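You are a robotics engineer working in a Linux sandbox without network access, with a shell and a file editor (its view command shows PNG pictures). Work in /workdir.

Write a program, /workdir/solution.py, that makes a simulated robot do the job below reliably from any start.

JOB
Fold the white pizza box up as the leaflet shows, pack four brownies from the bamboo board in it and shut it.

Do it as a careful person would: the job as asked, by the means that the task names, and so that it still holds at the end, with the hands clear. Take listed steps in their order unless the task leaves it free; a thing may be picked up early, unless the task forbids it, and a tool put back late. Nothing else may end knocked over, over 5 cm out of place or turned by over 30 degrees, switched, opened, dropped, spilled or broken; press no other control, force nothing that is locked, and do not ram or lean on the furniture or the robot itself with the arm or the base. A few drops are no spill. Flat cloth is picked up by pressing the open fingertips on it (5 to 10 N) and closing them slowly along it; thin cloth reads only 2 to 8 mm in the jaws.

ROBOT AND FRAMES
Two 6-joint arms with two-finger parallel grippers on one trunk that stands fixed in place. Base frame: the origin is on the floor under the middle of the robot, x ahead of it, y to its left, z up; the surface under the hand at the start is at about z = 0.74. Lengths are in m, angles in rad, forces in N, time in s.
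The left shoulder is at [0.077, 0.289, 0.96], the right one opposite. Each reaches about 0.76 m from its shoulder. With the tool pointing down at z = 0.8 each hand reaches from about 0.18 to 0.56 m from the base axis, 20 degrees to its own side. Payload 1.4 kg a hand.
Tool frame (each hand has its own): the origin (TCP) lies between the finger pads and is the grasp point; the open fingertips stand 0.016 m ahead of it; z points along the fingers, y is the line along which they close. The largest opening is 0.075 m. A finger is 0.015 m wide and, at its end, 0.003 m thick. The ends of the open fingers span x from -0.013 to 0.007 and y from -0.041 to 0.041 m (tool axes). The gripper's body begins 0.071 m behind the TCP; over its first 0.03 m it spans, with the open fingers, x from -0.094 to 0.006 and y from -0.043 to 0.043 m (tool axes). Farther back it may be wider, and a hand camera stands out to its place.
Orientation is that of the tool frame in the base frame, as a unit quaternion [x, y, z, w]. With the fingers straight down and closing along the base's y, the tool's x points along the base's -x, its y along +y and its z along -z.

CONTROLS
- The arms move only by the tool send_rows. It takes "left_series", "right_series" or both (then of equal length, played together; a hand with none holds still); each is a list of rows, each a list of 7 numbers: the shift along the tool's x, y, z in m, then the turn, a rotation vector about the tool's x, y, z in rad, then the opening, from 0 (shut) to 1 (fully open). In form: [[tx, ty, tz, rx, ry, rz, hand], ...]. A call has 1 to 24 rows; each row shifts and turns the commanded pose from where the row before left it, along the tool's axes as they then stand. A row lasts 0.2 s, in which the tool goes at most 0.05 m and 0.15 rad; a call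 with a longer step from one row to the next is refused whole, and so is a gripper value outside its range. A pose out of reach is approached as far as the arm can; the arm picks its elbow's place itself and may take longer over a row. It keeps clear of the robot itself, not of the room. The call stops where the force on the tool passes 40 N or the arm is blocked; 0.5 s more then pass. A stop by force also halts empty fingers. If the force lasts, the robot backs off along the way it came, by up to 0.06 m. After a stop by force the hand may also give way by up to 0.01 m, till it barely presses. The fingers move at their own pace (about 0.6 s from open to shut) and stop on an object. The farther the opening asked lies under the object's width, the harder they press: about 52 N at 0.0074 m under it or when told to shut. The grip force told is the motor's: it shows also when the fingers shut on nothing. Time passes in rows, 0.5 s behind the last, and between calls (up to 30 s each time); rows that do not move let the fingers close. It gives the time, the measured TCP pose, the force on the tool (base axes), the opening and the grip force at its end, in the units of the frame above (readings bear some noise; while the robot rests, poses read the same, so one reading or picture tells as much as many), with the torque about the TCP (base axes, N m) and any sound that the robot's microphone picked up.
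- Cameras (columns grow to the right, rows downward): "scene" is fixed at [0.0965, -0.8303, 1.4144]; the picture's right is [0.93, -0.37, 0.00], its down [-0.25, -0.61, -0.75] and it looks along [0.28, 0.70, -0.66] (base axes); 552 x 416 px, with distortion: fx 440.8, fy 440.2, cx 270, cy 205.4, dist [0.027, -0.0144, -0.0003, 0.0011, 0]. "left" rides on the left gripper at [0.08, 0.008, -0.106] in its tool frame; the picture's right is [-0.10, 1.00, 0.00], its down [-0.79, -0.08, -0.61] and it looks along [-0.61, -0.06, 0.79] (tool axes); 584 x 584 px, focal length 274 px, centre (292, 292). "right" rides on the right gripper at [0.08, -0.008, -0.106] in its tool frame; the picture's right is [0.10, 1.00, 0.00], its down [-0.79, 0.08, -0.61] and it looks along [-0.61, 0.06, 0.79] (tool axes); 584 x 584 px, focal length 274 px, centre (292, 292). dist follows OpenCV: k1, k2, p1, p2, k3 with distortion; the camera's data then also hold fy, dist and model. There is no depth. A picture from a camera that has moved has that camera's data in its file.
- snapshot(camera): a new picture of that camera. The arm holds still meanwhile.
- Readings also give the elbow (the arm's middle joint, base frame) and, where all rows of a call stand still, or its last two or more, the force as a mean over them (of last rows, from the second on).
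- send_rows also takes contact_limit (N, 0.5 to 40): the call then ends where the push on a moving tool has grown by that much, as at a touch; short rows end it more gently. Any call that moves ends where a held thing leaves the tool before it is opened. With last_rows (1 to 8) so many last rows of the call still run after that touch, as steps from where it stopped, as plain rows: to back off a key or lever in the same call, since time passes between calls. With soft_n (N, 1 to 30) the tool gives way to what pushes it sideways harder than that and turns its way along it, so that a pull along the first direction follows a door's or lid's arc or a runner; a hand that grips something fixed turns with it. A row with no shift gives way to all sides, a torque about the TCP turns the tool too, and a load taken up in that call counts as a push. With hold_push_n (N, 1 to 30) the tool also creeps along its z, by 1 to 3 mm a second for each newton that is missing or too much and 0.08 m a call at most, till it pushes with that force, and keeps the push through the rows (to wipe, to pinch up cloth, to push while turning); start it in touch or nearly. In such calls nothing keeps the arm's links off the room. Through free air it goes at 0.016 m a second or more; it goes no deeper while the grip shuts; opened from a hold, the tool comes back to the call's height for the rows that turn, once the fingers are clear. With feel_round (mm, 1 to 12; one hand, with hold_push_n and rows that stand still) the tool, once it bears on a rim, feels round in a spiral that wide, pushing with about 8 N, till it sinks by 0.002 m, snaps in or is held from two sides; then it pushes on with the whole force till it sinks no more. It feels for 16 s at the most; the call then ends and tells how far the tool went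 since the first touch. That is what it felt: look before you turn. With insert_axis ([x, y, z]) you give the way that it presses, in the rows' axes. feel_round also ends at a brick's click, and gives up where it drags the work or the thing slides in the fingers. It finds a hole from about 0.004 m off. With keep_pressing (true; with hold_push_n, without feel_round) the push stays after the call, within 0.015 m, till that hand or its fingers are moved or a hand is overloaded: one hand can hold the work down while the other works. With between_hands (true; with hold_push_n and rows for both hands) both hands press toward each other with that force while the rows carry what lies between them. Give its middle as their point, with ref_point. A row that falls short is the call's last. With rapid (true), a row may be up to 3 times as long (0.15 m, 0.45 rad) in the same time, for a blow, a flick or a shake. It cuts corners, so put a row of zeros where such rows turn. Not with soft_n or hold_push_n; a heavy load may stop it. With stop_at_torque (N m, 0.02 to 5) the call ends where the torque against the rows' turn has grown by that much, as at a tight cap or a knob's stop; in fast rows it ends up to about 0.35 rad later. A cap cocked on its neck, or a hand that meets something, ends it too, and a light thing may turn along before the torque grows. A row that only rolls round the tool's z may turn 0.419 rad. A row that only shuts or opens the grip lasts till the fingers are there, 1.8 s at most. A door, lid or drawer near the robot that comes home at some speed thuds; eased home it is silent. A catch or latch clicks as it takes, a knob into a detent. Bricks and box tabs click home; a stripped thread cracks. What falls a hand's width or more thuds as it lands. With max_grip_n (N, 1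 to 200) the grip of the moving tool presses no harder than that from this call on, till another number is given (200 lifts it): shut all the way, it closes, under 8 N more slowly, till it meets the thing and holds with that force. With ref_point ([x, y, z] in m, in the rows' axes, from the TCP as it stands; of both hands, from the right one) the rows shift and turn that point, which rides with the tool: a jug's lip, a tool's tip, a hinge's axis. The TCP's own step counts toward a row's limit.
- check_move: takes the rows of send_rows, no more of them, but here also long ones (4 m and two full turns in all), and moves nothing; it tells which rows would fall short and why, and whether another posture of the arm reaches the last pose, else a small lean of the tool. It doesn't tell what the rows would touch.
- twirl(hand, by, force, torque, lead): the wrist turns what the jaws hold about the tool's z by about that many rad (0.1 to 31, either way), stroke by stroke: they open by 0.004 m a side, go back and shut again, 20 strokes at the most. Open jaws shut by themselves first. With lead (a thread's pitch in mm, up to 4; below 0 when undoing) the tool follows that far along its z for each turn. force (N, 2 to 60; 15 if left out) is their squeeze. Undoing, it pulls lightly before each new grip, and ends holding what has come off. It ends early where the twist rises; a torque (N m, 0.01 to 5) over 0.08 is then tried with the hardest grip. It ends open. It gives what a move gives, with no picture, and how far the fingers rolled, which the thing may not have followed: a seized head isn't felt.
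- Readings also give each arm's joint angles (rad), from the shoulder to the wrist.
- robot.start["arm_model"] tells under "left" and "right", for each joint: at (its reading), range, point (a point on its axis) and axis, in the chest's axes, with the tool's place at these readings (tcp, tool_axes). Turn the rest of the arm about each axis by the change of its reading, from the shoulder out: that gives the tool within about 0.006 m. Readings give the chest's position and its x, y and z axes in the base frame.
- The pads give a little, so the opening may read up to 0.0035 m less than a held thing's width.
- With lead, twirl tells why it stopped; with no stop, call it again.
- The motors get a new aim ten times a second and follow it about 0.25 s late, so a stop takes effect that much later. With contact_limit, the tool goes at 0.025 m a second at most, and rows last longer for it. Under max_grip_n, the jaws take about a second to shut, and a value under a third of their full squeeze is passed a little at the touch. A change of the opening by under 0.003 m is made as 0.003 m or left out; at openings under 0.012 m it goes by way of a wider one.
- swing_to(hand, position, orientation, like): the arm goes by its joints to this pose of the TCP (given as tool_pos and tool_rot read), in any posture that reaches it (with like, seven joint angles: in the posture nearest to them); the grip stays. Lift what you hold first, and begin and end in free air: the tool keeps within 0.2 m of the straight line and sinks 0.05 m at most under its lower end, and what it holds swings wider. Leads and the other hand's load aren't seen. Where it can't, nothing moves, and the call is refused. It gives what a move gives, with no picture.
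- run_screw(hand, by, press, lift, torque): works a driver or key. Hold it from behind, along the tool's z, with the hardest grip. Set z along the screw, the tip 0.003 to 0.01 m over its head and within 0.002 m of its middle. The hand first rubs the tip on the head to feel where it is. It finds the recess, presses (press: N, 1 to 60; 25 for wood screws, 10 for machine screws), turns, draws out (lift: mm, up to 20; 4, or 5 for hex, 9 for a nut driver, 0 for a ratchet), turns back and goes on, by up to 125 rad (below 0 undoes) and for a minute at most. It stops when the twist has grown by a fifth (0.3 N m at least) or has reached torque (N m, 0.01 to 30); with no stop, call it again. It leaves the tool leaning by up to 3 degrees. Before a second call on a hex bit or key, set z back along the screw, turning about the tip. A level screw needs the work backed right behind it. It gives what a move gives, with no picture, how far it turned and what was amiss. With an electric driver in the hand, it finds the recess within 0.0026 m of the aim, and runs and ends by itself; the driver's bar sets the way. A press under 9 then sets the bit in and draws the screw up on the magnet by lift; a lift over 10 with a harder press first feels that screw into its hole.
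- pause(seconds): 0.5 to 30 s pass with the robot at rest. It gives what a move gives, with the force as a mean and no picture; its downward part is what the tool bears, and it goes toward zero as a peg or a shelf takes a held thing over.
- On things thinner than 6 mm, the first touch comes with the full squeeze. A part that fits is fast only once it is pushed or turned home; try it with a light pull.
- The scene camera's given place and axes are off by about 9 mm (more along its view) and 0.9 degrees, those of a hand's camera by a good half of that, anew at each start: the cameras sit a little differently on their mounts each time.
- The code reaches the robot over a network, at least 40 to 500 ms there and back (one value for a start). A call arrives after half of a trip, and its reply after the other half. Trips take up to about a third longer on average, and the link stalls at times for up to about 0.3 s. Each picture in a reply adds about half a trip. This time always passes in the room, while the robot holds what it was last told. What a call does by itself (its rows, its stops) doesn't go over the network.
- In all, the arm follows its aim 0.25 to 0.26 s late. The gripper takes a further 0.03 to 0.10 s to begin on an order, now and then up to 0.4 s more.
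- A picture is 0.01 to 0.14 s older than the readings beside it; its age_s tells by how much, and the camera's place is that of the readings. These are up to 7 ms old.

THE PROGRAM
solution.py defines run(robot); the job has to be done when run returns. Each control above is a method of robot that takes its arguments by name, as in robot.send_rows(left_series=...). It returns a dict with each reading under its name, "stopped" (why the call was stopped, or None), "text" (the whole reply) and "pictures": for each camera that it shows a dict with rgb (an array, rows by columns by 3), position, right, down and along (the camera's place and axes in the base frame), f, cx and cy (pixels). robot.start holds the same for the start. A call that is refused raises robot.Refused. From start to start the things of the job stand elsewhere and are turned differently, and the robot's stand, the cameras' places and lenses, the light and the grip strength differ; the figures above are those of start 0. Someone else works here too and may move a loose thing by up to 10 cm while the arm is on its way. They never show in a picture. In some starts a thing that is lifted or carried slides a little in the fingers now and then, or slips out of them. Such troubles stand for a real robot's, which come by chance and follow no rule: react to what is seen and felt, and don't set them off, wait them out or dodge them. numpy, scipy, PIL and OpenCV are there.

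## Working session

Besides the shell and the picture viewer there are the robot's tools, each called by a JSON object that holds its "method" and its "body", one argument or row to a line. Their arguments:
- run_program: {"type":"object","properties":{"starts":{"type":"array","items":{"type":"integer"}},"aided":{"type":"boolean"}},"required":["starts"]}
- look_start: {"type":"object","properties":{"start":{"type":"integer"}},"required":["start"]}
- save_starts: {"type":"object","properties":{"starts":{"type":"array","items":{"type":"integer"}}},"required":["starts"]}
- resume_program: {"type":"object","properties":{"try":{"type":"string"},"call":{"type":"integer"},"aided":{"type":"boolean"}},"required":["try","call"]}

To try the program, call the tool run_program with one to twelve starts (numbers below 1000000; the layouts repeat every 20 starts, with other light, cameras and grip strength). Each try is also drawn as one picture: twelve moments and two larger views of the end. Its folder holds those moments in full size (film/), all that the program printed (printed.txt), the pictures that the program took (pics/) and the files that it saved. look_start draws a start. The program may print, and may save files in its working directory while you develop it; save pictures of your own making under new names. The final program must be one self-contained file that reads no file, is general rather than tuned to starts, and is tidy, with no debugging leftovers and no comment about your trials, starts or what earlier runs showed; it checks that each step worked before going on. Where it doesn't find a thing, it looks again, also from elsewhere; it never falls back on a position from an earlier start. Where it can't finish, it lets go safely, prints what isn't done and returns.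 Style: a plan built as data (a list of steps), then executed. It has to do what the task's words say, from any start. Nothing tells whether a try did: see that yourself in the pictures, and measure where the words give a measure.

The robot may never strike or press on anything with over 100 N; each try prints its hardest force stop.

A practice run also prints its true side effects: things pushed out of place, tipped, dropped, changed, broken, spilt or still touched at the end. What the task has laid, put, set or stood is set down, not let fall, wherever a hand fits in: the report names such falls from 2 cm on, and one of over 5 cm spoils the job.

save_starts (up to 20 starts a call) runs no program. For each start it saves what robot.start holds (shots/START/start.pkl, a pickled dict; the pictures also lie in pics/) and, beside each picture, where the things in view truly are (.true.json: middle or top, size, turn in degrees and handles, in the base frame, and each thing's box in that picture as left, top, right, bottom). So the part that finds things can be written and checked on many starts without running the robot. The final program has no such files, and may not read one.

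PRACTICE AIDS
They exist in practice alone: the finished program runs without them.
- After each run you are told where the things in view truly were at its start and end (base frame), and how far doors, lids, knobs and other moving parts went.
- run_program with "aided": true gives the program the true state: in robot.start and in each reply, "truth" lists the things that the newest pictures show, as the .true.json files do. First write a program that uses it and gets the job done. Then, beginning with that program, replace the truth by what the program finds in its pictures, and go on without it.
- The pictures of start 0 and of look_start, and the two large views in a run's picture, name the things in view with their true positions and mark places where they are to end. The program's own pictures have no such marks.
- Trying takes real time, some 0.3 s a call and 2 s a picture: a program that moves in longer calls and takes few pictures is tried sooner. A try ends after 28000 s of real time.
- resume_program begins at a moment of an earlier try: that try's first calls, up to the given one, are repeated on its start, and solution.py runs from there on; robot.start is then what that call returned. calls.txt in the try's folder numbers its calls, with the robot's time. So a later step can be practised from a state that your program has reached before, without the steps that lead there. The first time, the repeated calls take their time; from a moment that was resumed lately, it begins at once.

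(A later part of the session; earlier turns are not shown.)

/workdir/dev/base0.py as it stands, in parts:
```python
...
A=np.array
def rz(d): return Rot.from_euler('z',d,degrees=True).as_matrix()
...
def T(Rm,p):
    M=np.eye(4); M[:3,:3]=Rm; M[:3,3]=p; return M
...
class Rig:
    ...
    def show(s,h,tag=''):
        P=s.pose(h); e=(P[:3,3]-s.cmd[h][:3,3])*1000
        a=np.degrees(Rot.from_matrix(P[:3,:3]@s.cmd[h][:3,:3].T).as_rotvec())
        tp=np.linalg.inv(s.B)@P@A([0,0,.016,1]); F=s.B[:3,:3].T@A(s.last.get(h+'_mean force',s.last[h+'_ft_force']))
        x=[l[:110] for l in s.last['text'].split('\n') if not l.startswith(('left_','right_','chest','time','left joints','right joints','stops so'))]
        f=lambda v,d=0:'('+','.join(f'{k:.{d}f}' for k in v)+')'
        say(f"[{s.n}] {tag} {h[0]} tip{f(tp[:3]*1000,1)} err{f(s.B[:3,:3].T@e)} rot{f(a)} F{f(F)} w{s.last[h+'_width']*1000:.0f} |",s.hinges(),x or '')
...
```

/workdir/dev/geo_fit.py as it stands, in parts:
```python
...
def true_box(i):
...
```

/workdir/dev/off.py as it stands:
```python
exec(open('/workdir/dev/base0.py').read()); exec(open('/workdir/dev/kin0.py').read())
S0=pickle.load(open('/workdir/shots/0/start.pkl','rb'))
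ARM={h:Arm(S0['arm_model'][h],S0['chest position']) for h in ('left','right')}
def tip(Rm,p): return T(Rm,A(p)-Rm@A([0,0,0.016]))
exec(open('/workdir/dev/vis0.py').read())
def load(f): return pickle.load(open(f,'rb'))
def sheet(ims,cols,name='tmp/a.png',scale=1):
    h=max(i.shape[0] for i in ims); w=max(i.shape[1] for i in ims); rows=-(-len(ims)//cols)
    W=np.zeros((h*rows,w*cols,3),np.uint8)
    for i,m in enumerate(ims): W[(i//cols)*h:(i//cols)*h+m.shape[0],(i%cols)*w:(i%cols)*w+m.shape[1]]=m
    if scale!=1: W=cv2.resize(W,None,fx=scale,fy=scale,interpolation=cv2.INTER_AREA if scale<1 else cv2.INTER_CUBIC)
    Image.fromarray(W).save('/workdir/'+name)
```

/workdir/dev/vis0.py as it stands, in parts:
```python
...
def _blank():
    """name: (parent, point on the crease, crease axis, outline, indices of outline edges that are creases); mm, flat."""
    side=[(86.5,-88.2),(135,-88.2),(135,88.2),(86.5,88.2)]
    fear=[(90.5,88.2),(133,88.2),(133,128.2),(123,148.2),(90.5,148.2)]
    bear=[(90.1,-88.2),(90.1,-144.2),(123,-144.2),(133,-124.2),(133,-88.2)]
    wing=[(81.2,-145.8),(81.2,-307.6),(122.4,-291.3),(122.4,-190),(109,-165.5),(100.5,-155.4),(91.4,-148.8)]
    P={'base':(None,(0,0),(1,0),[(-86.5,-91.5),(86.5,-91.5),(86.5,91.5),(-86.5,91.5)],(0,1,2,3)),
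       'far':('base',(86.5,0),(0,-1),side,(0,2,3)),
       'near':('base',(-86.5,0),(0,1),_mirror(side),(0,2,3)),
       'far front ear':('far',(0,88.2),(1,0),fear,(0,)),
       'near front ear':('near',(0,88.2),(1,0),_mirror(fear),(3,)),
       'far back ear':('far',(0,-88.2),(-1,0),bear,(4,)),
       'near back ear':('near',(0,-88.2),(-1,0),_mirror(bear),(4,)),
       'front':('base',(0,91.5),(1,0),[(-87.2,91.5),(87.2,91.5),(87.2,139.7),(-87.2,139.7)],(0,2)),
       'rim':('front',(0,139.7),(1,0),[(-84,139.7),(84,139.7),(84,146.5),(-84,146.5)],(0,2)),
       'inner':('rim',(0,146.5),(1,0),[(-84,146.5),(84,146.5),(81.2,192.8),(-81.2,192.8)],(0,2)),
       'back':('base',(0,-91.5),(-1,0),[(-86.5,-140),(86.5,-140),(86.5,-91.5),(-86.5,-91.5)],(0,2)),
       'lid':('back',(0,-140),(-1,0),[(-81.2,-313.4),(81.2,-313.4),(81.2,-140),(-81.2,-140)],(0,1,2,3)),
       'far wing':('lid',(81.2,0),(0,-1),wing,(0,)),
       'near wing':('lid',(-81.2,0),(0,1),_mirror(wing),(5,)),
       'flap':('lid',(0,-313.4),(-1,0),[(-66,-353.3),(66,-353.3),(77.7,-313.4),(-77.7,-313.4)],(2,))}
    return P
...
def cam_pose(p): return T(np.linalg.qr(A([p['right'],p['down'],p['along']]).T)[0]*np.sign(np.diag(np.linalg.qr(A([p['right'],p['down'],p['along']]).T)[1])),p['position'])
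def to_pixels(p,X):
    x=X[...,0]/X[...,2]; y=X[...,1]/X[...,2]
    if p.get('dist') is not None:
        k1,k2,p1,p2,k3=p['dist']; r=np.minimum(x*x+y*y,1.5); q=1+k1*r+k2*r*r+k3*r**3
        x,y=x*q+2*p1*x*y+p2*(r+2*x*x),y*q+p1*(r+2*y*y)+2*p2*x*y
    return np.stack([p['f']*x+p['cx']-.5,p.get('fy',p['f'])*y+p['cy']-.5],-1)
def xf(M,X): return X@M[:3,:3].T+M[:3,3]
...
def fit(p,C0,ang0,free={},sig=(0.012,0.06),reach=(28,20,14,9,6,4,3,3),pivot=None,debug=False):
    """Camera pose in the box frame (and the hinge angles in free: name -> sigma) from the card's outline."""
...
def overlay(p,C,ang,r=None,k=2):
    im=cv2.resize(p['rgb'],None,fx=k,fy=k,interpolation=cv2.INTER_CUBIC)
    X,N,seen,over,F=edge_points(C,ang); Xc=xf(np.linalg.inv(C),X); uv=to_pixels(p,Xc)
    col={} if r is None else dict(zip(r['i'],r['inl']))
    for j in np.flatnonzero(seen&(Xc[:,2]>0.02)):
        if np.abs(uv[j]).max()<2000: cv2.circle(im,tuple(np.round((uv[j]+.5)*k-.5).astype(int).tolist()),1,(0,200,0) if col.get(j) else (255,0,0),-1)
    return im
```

```bash
cd /workdir; R=$(ls -d runs/* | tail -1); grep -B1 'snap' $R/log.txt | grep -v -e snap -e '^--' | cut -c1-75; python3 -c "
exec(open('dev/off.py').read())
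import glob
B=T(rz(-2.3),[0.3967,-0.1866,0.74]); ims=[]
for n in ['open','half','shut']+[f't{k:02d}' for k in range(14)]:
    d=load(f'$R/{n}.pkl'); p=d['pic']; C0=np.linalg.inv(B)@cam_pose(p); L=d['last']
    P=np.linalg.inv(B)@T(Rot.from_quat(L['right_tool_rot']).as_matrix(),L['right_tool_pos'])
    r=fit(p,C0,{},reach=(40,28,20,14,9,6,4,3,3),pivot=P[:3,3])
    Pt=r['C']@np.linalg.inv(C0)@P
    print(n,r['n'],r['of'],round(r['rms'],2),np.round(r['x'][:3]*1000,1),np.round(np.degrees(r['x'][3:6]),1),'sd',np.round(np.sqrt(np.diag(r['cov'])[:3])*1000,2),'tipz %.1f'%(xf(Pt,A([0,0,.016]))[2]*1000),'up in tool',np.round(Pt[2,:3],2))
    ims.append(overlay(p,r['C'],{},r,k=1))
sheet(ims[:1]+ims[3:14],4,scale=0.75)
"
```

```text
[2]  r tip(20.2,20.8,62.1) err(0,1,2) rot(0,0,0) F(-3,-1,-0) w75 |  box[397
[4]  r tip(20.5,20.6,61.6) err(1,1,2) rot(0,0,0) F(-2,-0,0) w38 |  box[397,
[6]  r tip(20.6,20.7,61.7) err(1,1,2) rot(0,0,0) F(-0,-0,0) w0 |  box[397, 
[10]  r tip(39.3,59.5,5.3) err(-0,-0,1) rot(-0,-0,-0) F(1,1,-0) w0 |  box[3
[15]  r tip(60.5,60.3,3.4) err(0,-0,2) rot(-0,0,-0) F(-2,-1,2) w0 |  box[39
[20]  r tip(59.8,59.5,3.3) err(-0,-0,2) rot(0,0,0) F(-0,-1,3) w0 |  box[397
[25]  r tip(61.6,60.1,3.2) err(-0,0,1) rot(0,0,0) F(-1,-1,4) w0 |  box[397,
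[30]  r tip(-2.2,59.8,5.8) err(-0,0,2) rot(0,0,0) F(1,0,2) w0 |  box[397, -
[35]  r tip(-0.5,59.9,9.4) err(-0,0,2) rot(-0,0,0) F(-0,-0,2) w0 |  box[397
[40]  r tip(41.1,60.6,4.2) err(0,-0,2) rot(0,0,0) F(1,1,2) w0 |  box[397, -
[45]  r tip(40.1,59.1,5.4) err(-0,0,2) rot(0,0,0) F(-1,-1,3) w0 |  box[397,
[50]  r tip(39.9,60.5,7.3) err(-0,-0,2) rot(0,0,0) F(1,-0,2) w0 |  box[397,
[55]  r tip(39.7,59.4,6.2) err(1,-0,2) rot(-0,-0,-0) F(2,2,-1) w0 |  box[39
[60]  r tip(40.6,59.9,12.7) err(-0,0,1) rot(0,0,0) F(-0,-1,-0) w0 |  box[39
[65]  r tip(38.6,59.5,32.2) err(0,1,1) rot(0,0,0) F(1,1,-0) w0 |  box[397, 
[70]  r tip(61.3,59.3,4.5) err(0,-0,1) rot(0,0,0) F(-1,-1,1) w0 |  box[398,
[75]  r tip(59.1,60.4,8.7) err(-0,0,2) rot(-0,0,0) F(1,0,-2) w0 |  box[398,
open 221 239 0.36 [ 3.2  7.1 -2.6] [-0.2 -1.5  2.6] sd [0.69 0.42 0.4 ] tipz 59.5 up in tool [-0.02 -0.   -1.  ]
half 266 287 0.35 [ 3.4  7.  -2.6] [-0.2 -1.4  2.6] sd [0.61 0.36 0.36] tipz 59.0 up in tool [-0.02 -0.   -1.  ]
shut 275 293 0.36 [ 3.6  6.8 -2.6] [-0.2 -1.4  2.6] sd [0.61 0.36 0.36] tipz 59.1 up in tool [-0.02 -0.   -1.  ]
t00 159 160 0.36 [ 3.5  6.9 -3.7] [-0.2 -1.5  2.5] sd [1.17 0.35 0.6 ] tipz 1.6 up in tool [-0.02 -0.   -1.  ]
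t01 159 161 0.35 [ 4.3  5.9 -1.6] [-0.5 -1.4  2.2] sd [0.9  0.34 0.58] tipz 1.8 up in tool [-0.2  -0.01 -0.98]
t02 168 170 0.26 [4.5 5.7 0.2] [-0.8 -1.3  2.1] sd [1.   0.37 0.55] tipz 3.6 up in tool [-0.36 -0.02 -0.93]
t03 69 182 0.65 [ 3.7 -2.2 -0.2] [1.2 3.5 1. ] sd [3.64 1.22 1.  ] tipz 2.5 up in tool [-0.53  0.02 -0.85]
t04 157 183 0.33 [ 2.1  6.6 -5. ] [ 0.2 -2.1  2.4] sd [0.37 0.26 0.29] tipz 0.8 up in tool [ 0.14  0.   -0.99]
t05 140 156 0.47 [ 1.4  6.  -7. ] [ 0.5 -2.3  2.3] sd [0.52 0.26 0.28] tipz 2.2 up in tool [ 0.31  0.   -0.95]
t06 167 169 0.27 [ 3.3  6.4 -2.5] [-0.4 -1.9  2.5] sd [1.04 0.4  0.55] tipz 1.6 up in tool [-0.03  0.17 -0.98]
t07 180 180 0.31 [ 2.9  4.8 -1.6] [-0.7 -2.6  1.9] sd [0.85 0.53 0.48] tipz 3.8 up in tool [-0.05  0.41 -0.91]
t08 146 165 0.36 [ 2.2  4.3 -1. ] [-0.7 -3.1  1.9] sd [0.81 0.75 0.39] tipz 6.2 up in tool [-0.05  0.7  -0.71]
t09 169 170 0.46 [ 3.1  7.3 -4.6] [ 0.  -1.   2.6] sd [0.72 0.26 0.56] tipz 1.6 up in tool [-0.02 -0.17 -0.98]
t10 198 205 0.4 [ 3.8  6.5 -6.7] [ 0.4 -0.8  2.3] sd [0.51 0.21 0.34] tipz 5.9 up in tool [-0.01 -0.42 -0.91]
t11 243 250 0.36 [ 3.5  5.6 -7.6] [ 0.4 -0.7  2.1] sd [0.64 0.23 0.32] tipz 24.5 up in tool [-0.02 -0.52 -0.85]
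t12 64 164 0.49 [ 6.7 11.  -8.5] [ 2.3 -2.7 -0.3] sd [0.65 1.11 0.47] tipz -3.4 up in tool [-0.42  0.46 -0.78]
t13 204 210 0.35 [ 1.5  6.  -2.3] [-0.7 -0.6  2.2] sd [0.54 0.19 0.28] tipz 6.5 up in tool [-0.38 -0.43 -0.82]
```

View /workdir/tmp/a.png

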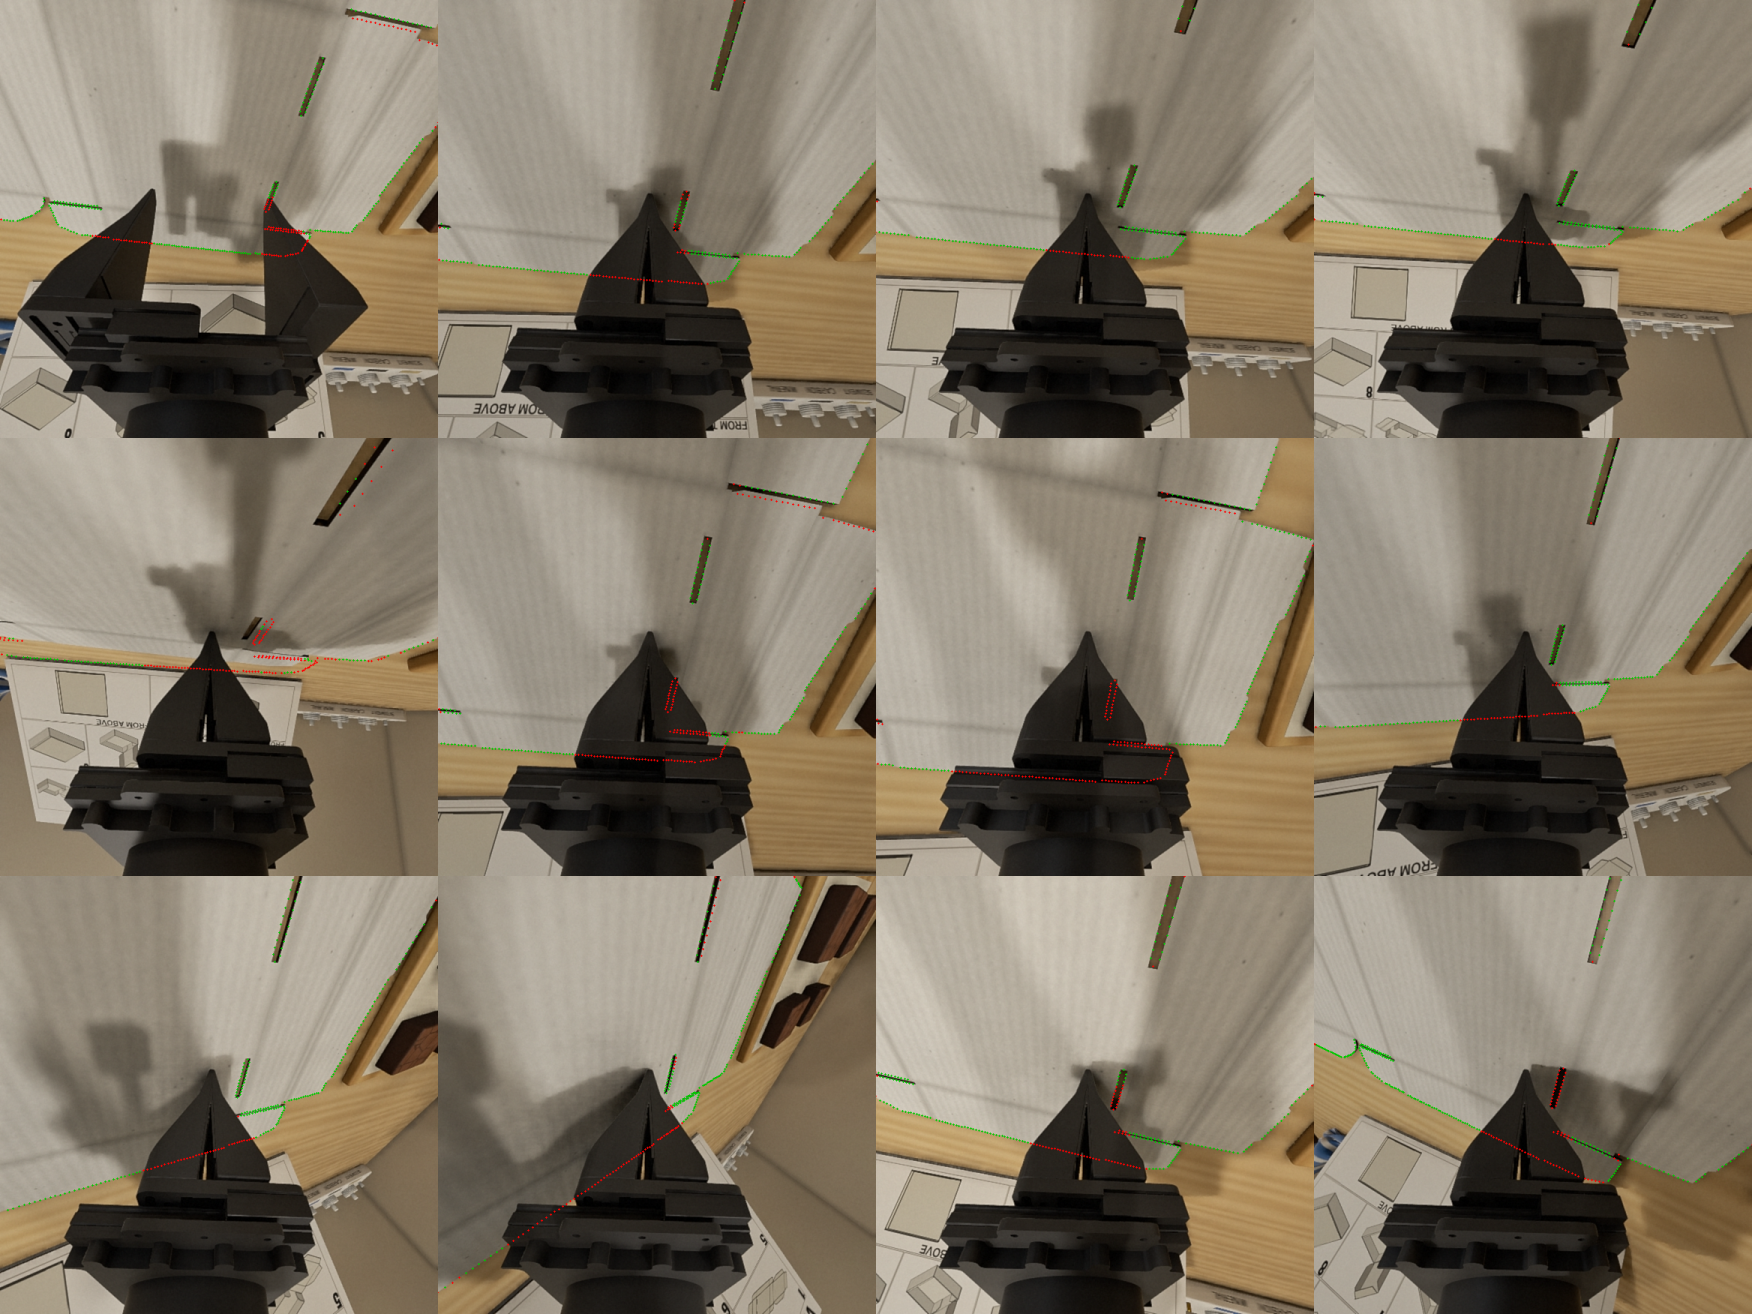

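```bash
cd /workdir; python3 -c "
exec(open('dev/off.py').read())
B=T(rz(-2.3),[0.3967,-0.1866,0.74]); ims=[]
for n in ['open','t05']:
    d=load(f'runs/006_start0/{n}.pkl'); p=d['pic']; C0=np.linalg.inv(B)@cam_pose(p)
    r=fit(p,C0,{},reach=(40,28,20,20,14,14,14,9,9,9,6,4,3,3))
    print(r['n'],r['of'],r['rms'],r['x'])
    ims.append(overlay(p,r['C'],{},r,k=3)[:600,900:])
sheet(ims,2)
"
```

```text
221 240 0.36000034625932004 [ 0.0009  0.0038 -0.0046 -0.004  -0.0259  0.046 ]
134 157 0.33897404819295807 [-0.0033  0.0031 -0.0087  0.0093 -0.0406  0.0411]
```

View /workdir/tmp/a.png

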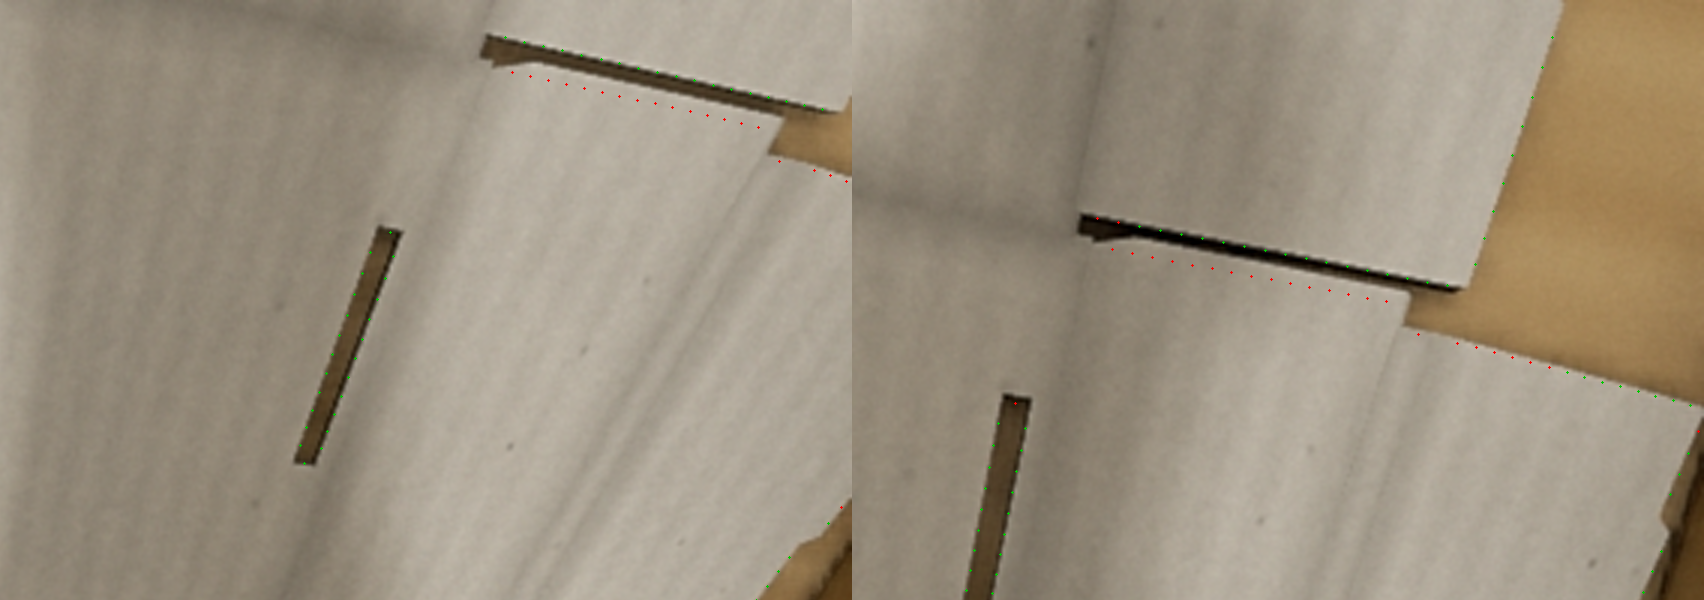

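```bash
cd /workdir; sed -i 's/(-87.2,91.5),(87.2,91.5),(87.2,139.7),(-87.2,139.7)/(-88.8,91.5),(88.8,91.5),(88.8,139.7),(-88.8,139.7)/; s/(-84,139.7),(84,139.7),(84,146.5),(-84,146.5)/(-84.6,139.7),(84.6,139.7),(84.6,146.5),(-84.6,146.5)/; s/(-84,146.5),(84,146.5),(81.2,192.8)/(-84.6,146.5),(84.6,146.5),(81.2,192.8)/' dev/vis0.py; python3 -c "
exec(open('dev/off.py').read())
ims=[]
for i in range(6):
    S=load(f'shots/{i}/start.pkl')
    for h in ('left','right'):
        p=S['pictures'][h]; P=T(Rot.from_quat(S[h+'_tool_rot']).as_matrix(),S[h+'_tool_pos']); M=np.linalg.inv(P)@cam_pose(p)
        uv=to_pixels(p,xf(np.linalg.inv(M),A([[0,-.039,.016],[0,.039,.016]])))
        if i<4: print(i,h,p['f'],p['cx'],p['cy'],p['rgb'].shape,np.round(M[:3,3]*1000,1),np.round(M[:3,2],3),np.round(M[:3,0],3),np.round(uv.ravel(),1))
        im=cv2.resize(p['rgb'][230:310,180:410],None,fx=4,fy=4,interpolation=cv2.INTER_CUBIC)
        for q in uv: cv2.circle(im,(int((q[0]+.5-180)*4),int((q[1]+.5-230)*4)),3,(255,0,0),-1)
        ims.append(im)
sheet(ims[:8],2)
"
```

```text
0 left 273.7 292.0 292.0 (584, 584, 3) [  79.4    8.2 -105.9] [-0.61  -0.059  0.79 ] [-0.098  0.995 -0.002] [218.4 275.7 364.7 263.4]
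0 right 273.7 292.0 292.0 (584, 584, 3) [  80.2   -7.8 -106.4] [-0.61   0.059  0.79 ] [0.098 0.995 0.001] [217.7 264.2 363.2 276.2]
1 left 273.7 292.0 292.0 (584, 584, 3) [  79.5    7.1 -106.1] [-0.61  -0.059  0.79 ] [-0.098  0.995 -0.001] [220.7 275.2 366.9 263.2]
1 right 273.7 292.0 292.0 (584, 584, 3) [  79.1   -7.4 -106.6] [-0.609  0.059  0.791] [0.096 0.995 0.   ] [216.9 262.6 362.9 274.5]
2 left 273.7 292.0 292.0 (584, 584, 3) [  79.6    8.5 -106. ] [-0.608 -0.063  0.791] [-0.098  0.995  0.003] [219.3 276.2 365.4 264.4]
2 right 273.7 292.0 292.0 (584, 584, 3) [  80.2   -7.9 -106.6] [-0.609  0.057  0.791] [0.097 0.995 0.003] [218.7 264.4 364.  276.5]
3 left 273.7 292.0 292.0 (584, 584, 3) [  78.9    7.  -106. ] [-0.609 -0.057  0.791] [-0.096  0.995 -0.002] [220.1 275.  366.7 262.9]
3 right 273.7 292.0 292.0 (584, 584, 3) [  79.3   -6.7 -106.5] [-0.609  0.059  0.791] [ 0.096  0.995 -0.001] [215.5 262.8 361.6 274.6]
```

View /workdir/tmp/a.png

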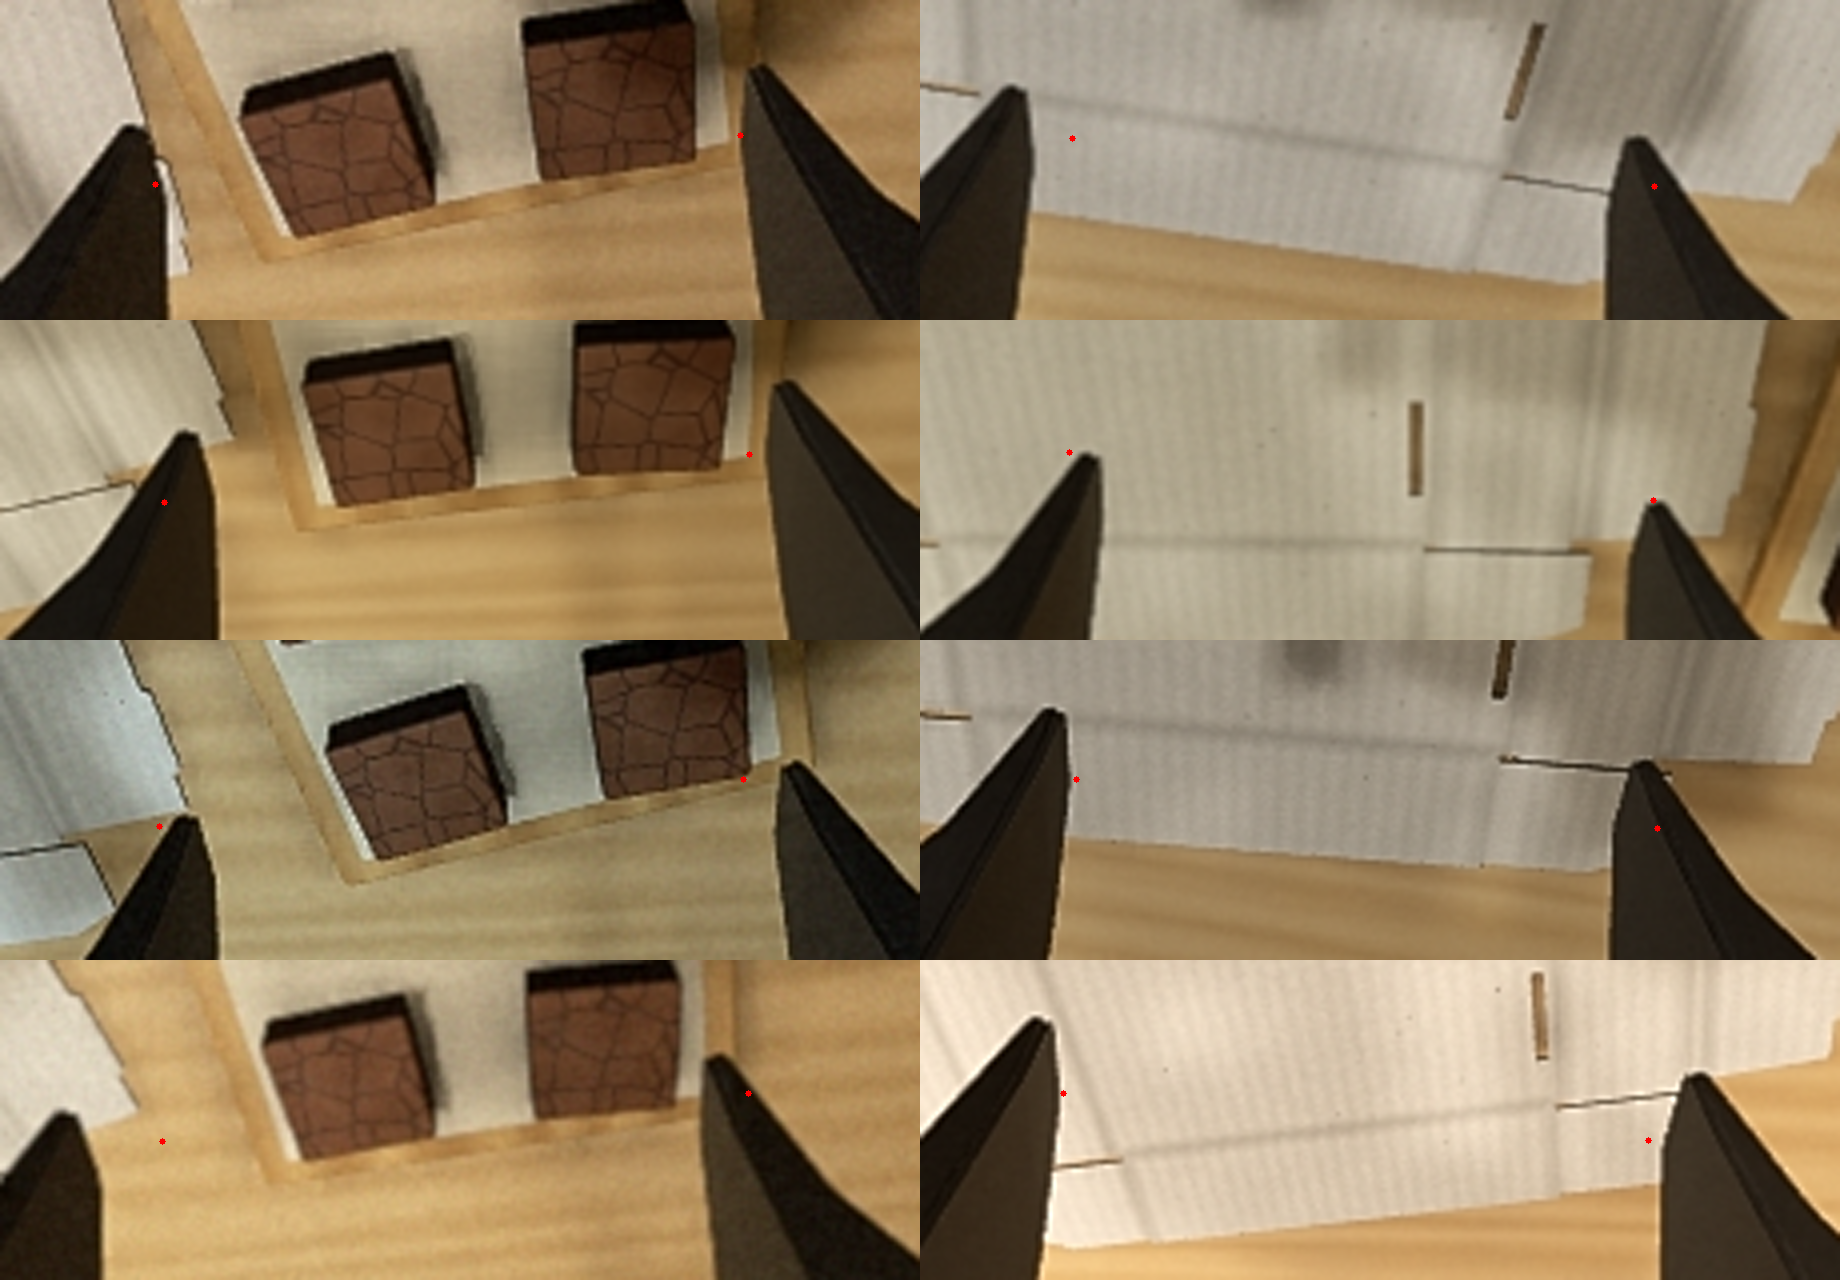

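```bash
cd /workdir; cat >> dev/vis0.py <<'EOF'
APEX=A([0.0045,0.0015,0.016])
def find_apex(p,guess,half=36,k=4):
    x0,y0=int(guess[0])-half,int(guess[1])-half
    im=cv2.resize(cv2.GaussianBlur(p['rgb'][y0:y0+2*half+20,x0:x0+2*half,0].astype(np.float32),(0,0),0.6),None,fx=k,fy=k,interpolation=cv2.INTER_CUBIC)
    lo,hi=np.percentile(im,3),np.percentile(im,70)
    m=cv2.morphologyEx((im<lo+0.36*(hi-lo)).astype(np.uint8),cv2.MORPH_OPEN,cv2.getStructuringElement(cv2.MORPH_ELLIPSE,(3*k+1,3*k+1)))
    n,lab=cv2.connectedComponents(m); cnt=np.bincount(lab[-1],minlength=n); cnt[0]=0
    if cnt.max()==0: return None
    ys,xs=np.nonzero(lab==cnt.argmax()); top=ys.min()
    if top<2: return None
    return A([xs[ys<top+1.5*k].mean()+.5,top])/k-.5+[x0,y0]
def ray(p,uv): return A([(uv[0]+.5-p['cx'])/p['f'],(uv[1]+.5-p['cy'])/p['f'],1.])
def calibrate_mount(p,P,width):
    """Camera in the tool frame, from where the open fingertips show."""
    M=np.linalg.inv(P)@cam_pose(p); tips=A([APEX*[1,s,1]+[0,s*width/2,0] for s in (-1,1)])
    uv=[find_apex(p,g) for g in to_pixels(p,xf(np.linalg.inv(M),tips))]
    if uv[0] is None or uv[1] is None: return None
    r=[M[:3,:3]@ray(p,q) for q in uv]
    lam,res=np.linalg.lstsq(np.c_[-r[0],r[1]],tips[1]-tips[0],rcond=None)[:2]
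    pos=(tips[0]-lam[0]*r[0]+tips[1]-lam[1]*r[1])/2
    return T(M[:3,:3],pos),pos-M[:3,3],np.sqrt(res.sum()),uv
EOF
python3 -c "
exec(open('dev/off.py').read())
D={'left':[],'right':[]}
for i in range(20):
    S=load(f'shots/{i}/start.pkl')
    for h in ('left','right'):
        p=S['pictures'][h]; P=T(Rot.from_quat(S[h+'_tool_rot']).as_matrix(),S[h+'_tool_pos'])
        r=calibrate_mount(p,P,S[h+'_width'])
        if r is None: print(i,h,None); continue
        D[h].append(np.r_[r[1],r[2]]*1000)
for h in D: print(h,np.round(A(D[h]).T,1)); 
a=np.vstack([D['left'],D['right']]); a=a[a[:,3]<3]; print(np.median(a,0),a.mean(0),a.std(0))
"
```

```text
left [[ -7.6  -4.7   0.3  -7.9  12.9  -5.4  -8.   -1.5  -4.9   3.8  -4.6  -1.4   0.    8.4  -1.7 -13.2 -10.2  -8.5  -1.8  -1.2]
 [ -1.   -4.6  -5.4   6.6   4.4  -3.    1.7   0.   -5.    3.9  -2.1  -2.5  -1.6   3.8  -1.9  -1.9   0.5   4.   -4.9  -2.5]
 [  3.8  -2.3   4.   10.8 -21.9   9.4  10.7   9.6   1.4  -5.    1.9   7.2   8.9  -9.3  -3.1   8.5  10.8   1.2   6.2   4.4]
 [  1.    0.1   0.4   0.2   5.    0.7   0.5   0.7   0.6   0.4   0.1   0.8   0.1   0.6   0.4   5.6   0.1   2.2   0.7   0.5]]
right [[ -5.6   6.4  -4.1 -11.4   7.8   3.5  -0.8  -5.3  -3.3   0.2  -3.8   1.2  -3.8   0.5   3.7   5.7  -0.9  -2.4  -0.9  -7.6]
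 [  5.8  -1.6   3.4  -0.1  -5.7   3.6   0.9  -2.4   5.3  -2.8   3.8   0.1   1.8  -1.   -2.6  -0.4  -3.2   1.3  -0.1   3.3]
 [  4.6  -2.3  -2.9   9.4  -8.6  -0.4  -0.1   4.    2.2   5.8  -0.3   2.8   8.2   4.6  -4.8  -0.7   5.2  -1.3   7.1   5.6]
 [  0.4   0.4   0.    0.1   1.    0.6   0.4   0.2   0.5   0.3   0.    0.3   0.1   0.4   0.9   0.2   0.6   0.8   0.3   0.4]]
[-1.7579 -0.2284  3.9148  0.4231] [-2.0415 -0.1147  2.8678  0.4748] [4.7785 3.2787 5.2637 0.3904]
```

```bash
cd /workdir; python3 -c "
exec(open('dev/off.py').read())
W=[];Sp=[]
for n in ['open','half']:
    d=load(f'runs/006_start0/{n}.pkl'); p=d['pic']; L=d['last']; P=T(Rot.from_quat(L['right_tool_rot']).as_matrix(),L['right_tool_pos'])
    r=calibrate_mount(p,P,L['right_width']); print(L['right_width'],r[1]*1000,r[2]*1000,r[3])
    M=r[0]
    if n=='open': M0=M
    rr=[M[:3,:3]@ray(p,q) for q in r[3]]; y=[q[1]/np.hypot(q[0],q[2]) for q in rr]; W.append(L['right_width']); Sp.append(y[1]-y[0])
k=(Sp[0]-Sp[1])/(W[0]-W[1]); print('depth',1/k,'off',(Sp[0]/k-W[0])/2)
B=T(rz(-2.3),[0.3967,-0.1866,0.74]); ims=[]
for n in [f't{k:02d}' for k in (0,1,2,4,5,6,7,8,9,13)]:
    d=load(f'runs/006_start0/{n}.pkl'); p=d['pic']; L=d['last']
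    P=np.linalg.inv(B)@T(Rot.from_quat(L['right_tool_rot']).as_matrix(),L['right_tool_pos']); C0=P@M0
    r=fit(p,C0,{},reach=(28,20,14,9,6,4,3,3),pivot=P[:3,3])
    Pt=r['C']@np.linalg.inv(M0)
    print(n,r['n'],r['of'],round(r['rms'],2),np.round(r['x'][:3]*1000,1),np.round(np.degrees(r['x'][3:6]),1),'h %.1f'%(xf(Pt,A([0,0,.016]))[2]*1000-2.8),'down in tool',np.round(-Pt[2,:3],2))
"
```

```text
0.0749 [-6.2734  5.4627  5.1426] 0.7849954748755253 [array([202.5032, 251.25  ]), array([359.7992, 263.    ])]
0.038 [-5.516   5.6154  4.4688] 0.18996009887373116 [array([240.4646, 254.5   ]), array([322.675, 261.   ])]
depth 0.13546343297507607 off 0.0012252743592356327
t00 157 159 0.24 [-1.9  1.5  1. ] [-0.1 -1.4  2.6] h 3.5 down in tool [0.02 0.   1.  ]
t01 158 160 0.29 [-2.   0.5  2.5] [-0.4 -1.3  2.3] h 3.1 down in tool [0.2  0.01 0.98]
t02 168 170 0.35 [-2.4  0.3  3.1] [-0.7 -1.2  2.2] h 3.7 down in tool [0.36 0.02 0.93]
t04 176 182 0.35 [-3.   0.8  1. ] [ 0.3 -2.2  2.4] h 4.0 down in tool [-0.14 -0.    0.99]
t05 146 157 0.35 [-2.8  0.3 -0.5] [ 0.6 -2.4  2.3] h 5.9 down in tool [-0.31 -0.01  0.95]
t06 168 169 0.27 [-2.3 -0.1  1.1] [-0.4 -1.9  2.5] h 2.5 down in tool [ 0.03 -0.17  0.98]
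t07 176 179 0.35 [-2.  -2.   0.1] [-0.5 -2.5  2.3] h 2.7 down in tool [ 0.05 -0.41  0.91]
t08 149 161 0.54 [-4.1 -1.5 -1.4] [-0.9 -3.3  1.5] h 3.0 down in tool [ 0.05 -0.7   0.72]
t09 168 169 0.4 [-2.9  2.6  0.8] [ 0.1 -1.   2.7] h 4.2 down in tool [0.02 0.17 0.98]
t13 199 210 0.36 [-5.5  1.9  2.4] [-0.7 -0.5  2.1] h 8.5 down in tool [0.38 0.43 0.82]
```

```bash
cd /workdir; sed -i 's/^APEX=.*/APEX=A([0.0065,0.0014,0.013])/' dev/vis0.py; cat > dev/errs.py <<'EOF'
exec(open('dev/geo_fit.py').read().split("if __name__")[0])
B=true_box(0); print(B[:3,3],np.degrees(np.arctan2(B[1,0],B[0,0])))
d=load('runs/006_start0/open.pkl'); L=d['last']
M0=calibrate_mount(d['pic'],T(Rot.from_quat(L['right_tool_rot']).as_matrix(),L['right_tool_pos']),L['right_width'])[0]
for f in [f'003_start0/g{k}' for k in range(7)]+['004_start0/'+k for k in ('a0','a1','b10','b90')]+['006_start0/shut']+[f'006_start0/t{k:02d}' for k in (0,1,2,4,5,6,7,8,9,10,11)]:
    d=load(f'runs/{f}.pkl'); p=d['pic']; L=d['last']
    Pw=T(Rot.from_quat(L['right_tool_rot']).as_matrix(),L['right_tool_pos']); P=np.linalg.inv(B)@Pw
    r=fit(p,P@M0,{},reach=(28,20,14,9,6,4,3,3),pivot=P[:3,3]); Pt=B@r['C']@np.linalg.inv(M0)
    q=A(L['right_joint angles'])[[0,1,3,4,5,6]]; Mq,J,_=ARM['right'].fk(q,True)
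    e=np.r_[Pt[:3,3]-Pw[:3,3],Rot.from_matrix(Pt[:3,:3]@Pw[:3,:3].T).as_rotvec()]
    print(f[-3:],r['n'],r['of'],'q',np.round(q,2),'e',np.round(e[:3]*1000,1),'dq',np.round(np.degrees(np.linalg.solve(J,e)),1),'fk',np.round((Mq[:3,3]-Pw[:3,3])*1000,0))
EOF
python3 dev/errs.py
```

```text
[ 0.3968 -0.1866  0.74  ] -2.439754991040051
/g0 372 374 q [0.26 0.59 1.38 1.18 1.57 0.26] e [-0.6  0.4 -0.4] dq [ 0.6 -1.5  2.2 -2.2  0.7 -1.7] fk [ 1.  0. -0.]
/g1 301 302 q [-0.29  0.61  1.33  1.2   1.58 -0.29] e [-0.5 -3.2 -0.1] dq [-0.  -1.5  2.2 -2.1  0.5 -2.2] fk [-0. -0. -0.]
/g2 227 227 q [-0.48  0.69  1.37  1.08  1.58 -0.48] e [-2.2 -3.6 -0.1] dq [-0.2 -1.6  2.6 -2.3  0.3 -2.3] fk [-1. -0.  0.]
/g3 229 230 q [0.54 0.86 1.12 1.16 1.56 0.54] e [-1.9  3.3 -1.5] dq [ 0.9 -1.6  2.9 -2.9  0.8 -1.5] fk [-0.  0. -1.]
/g4 221 221 q [0.5  1.18 0.64 1.53 1.46 0.49] e [-1.2  2.6 -4. ] dq [ 0.9 -3.5  7.  -5.5  1.  -1.3] fk [-1.  0. -0.]
/g5 313 313 q [0.   0.81 1.25 1.31 1.57 0.  ] e [ 0.9 -1.4 -2.5] dq [ 0.2 -1.4  2.4 -2.6  0.5 -1.9] fk [-0.  0. -0.]
/g6 292 292 q [-0.33  0.91  1.07  1.38  1.65 -0.32] e [-0.2 -3.1 -2. ] dq [-0.1 -2.2  3.8 -3.5  0.2 -2.2] fk [-0. -0. -0.]
/a0 100 100 q [0.18 1.09 1.05 0.83 1.61 0.21] e [-0.2  1.9  0.4] dq [ 0.6  0.1 -0.3  0.3  0.7 -1.5] fk [ 0.  0. -0.]
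/a1 90 100 q [0.18 1.   1.24 0.69 1.61 0.21] e [1.2 0.1 0.6] dq [ 0.4  0.2 -0.5  0.2  0.9 -1.5] fk [ 0.  0. -0.]
b10 132 134 q [0.18 0.98 1.24 0.74 1.61 0.21] e [ 0.2 -1.1 -1.3] dq [ 0.2  0.3 -0.3  0.1  0.4 -2. ] fk [-0.  0. -0.]
b90 187 187 q [0.2  0.78 1.49 0.7  1.61 0.23] e [ 1.1 -0.8  0.1] dq [ 0.2  0.4 -0.7  0.5  0.3 -2. ] fk [0. 0. 0.]
hut 292 293 q [0.31 0.71 1.51 0.92 1.57 0.35] e [-0.4  1.2 -0.4] dq [ 0.7 -1.   1.5 -1.7  0.7 -1.7] fk [-0. -0. -0.]
t00 157 159 q [0.38 0.93 1.36 0.86 1.57 0.42] e [ 0.3  1.5 -1.6] dq [ 0.6 -0.7  1.5 -2.   0.7 -1.8] fk [-0. -0. -0.]
t01 158 160 q [0.39 0.84 1.52 0.62 1.65 0.42] e [0.5 0.5 0.2] dq [ 0.5 -0.7  1.4 -1.8  0.7 -1.9] fk [-0. -1. -1.]
t02 167 170 q [0.43 0.73 1.76 0.34 1.72 0.44] e [0.5 0.2 1.3] dq [ 0.4 -0.6  1.  -1.5  0.6 -1.9] fk [-0.  0. -1.]
t04 177 182 q [0.39 0.96 1.35 0.99 1.5  0.42] e [-1.3  0.9 -1.9] dq [ 0.7 -1.8  3.3 -3.5  0.9 -1.4] fk [-0.  0.  1.]
t05 146 157 q [0.37 1.17 1.   1.3  1.44 0.38] e [-1.7  0.4 -3.6] dq [ 0.7 -2.8  5.2 -4.8  0.9 -1.3] fk [-1.  0. -0.]
t06 168 169 q [0.32 0.88 1.47 0.73 1.4  0.35] e [-0.2  0.4 -1.4] dq [ 0.6 -0.9  1.8 -2.2  0.9 -1.9] fk [-0. -0. -0.]
t07 177 179 q [0.22 0.85 1.6  0.57 1.15 0.28] e [-0.  -1.  -2.2] dq [ 0.4 -0.9  1.8 -2.3  0.9 -2. ] fk [ 0.  0. -1.]
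t08 156 161 q [0.1  0.91 1.66 0.45 0.79 0.18] e [-2.1  0.4 -3.2] dq [ 0.5 -1.4  2.8 -3.5  1.2 -1.4] fk [ 0. -0. -0.]
t09 168 169 q [0.44 1.   1.22 0.99 1.73 0.48] e [-0.7  2.1 -1.8] dq [ 0.7 -0.9  2.  -2.3  0.5 -1.9] fk [ 0. -0.  0.]
t10 198 204 q [0.52 1.2  0.87 1.31 1.94 0.6 ] e [ 0.   2.2 -2.2] dq [ 0.6 -1.6  3.3 -3.2  0.5 -1.6] fk [ 0. -0. -0.]
t11 243 250 q [0.56 1.29 0.66 1.52 2.03 0.67] e [-0.1  2.  -2.5] dq [ 0.5 -2.3  4.9 -4.   0.5 -1.5] fk [-0. -0. -0.]
```

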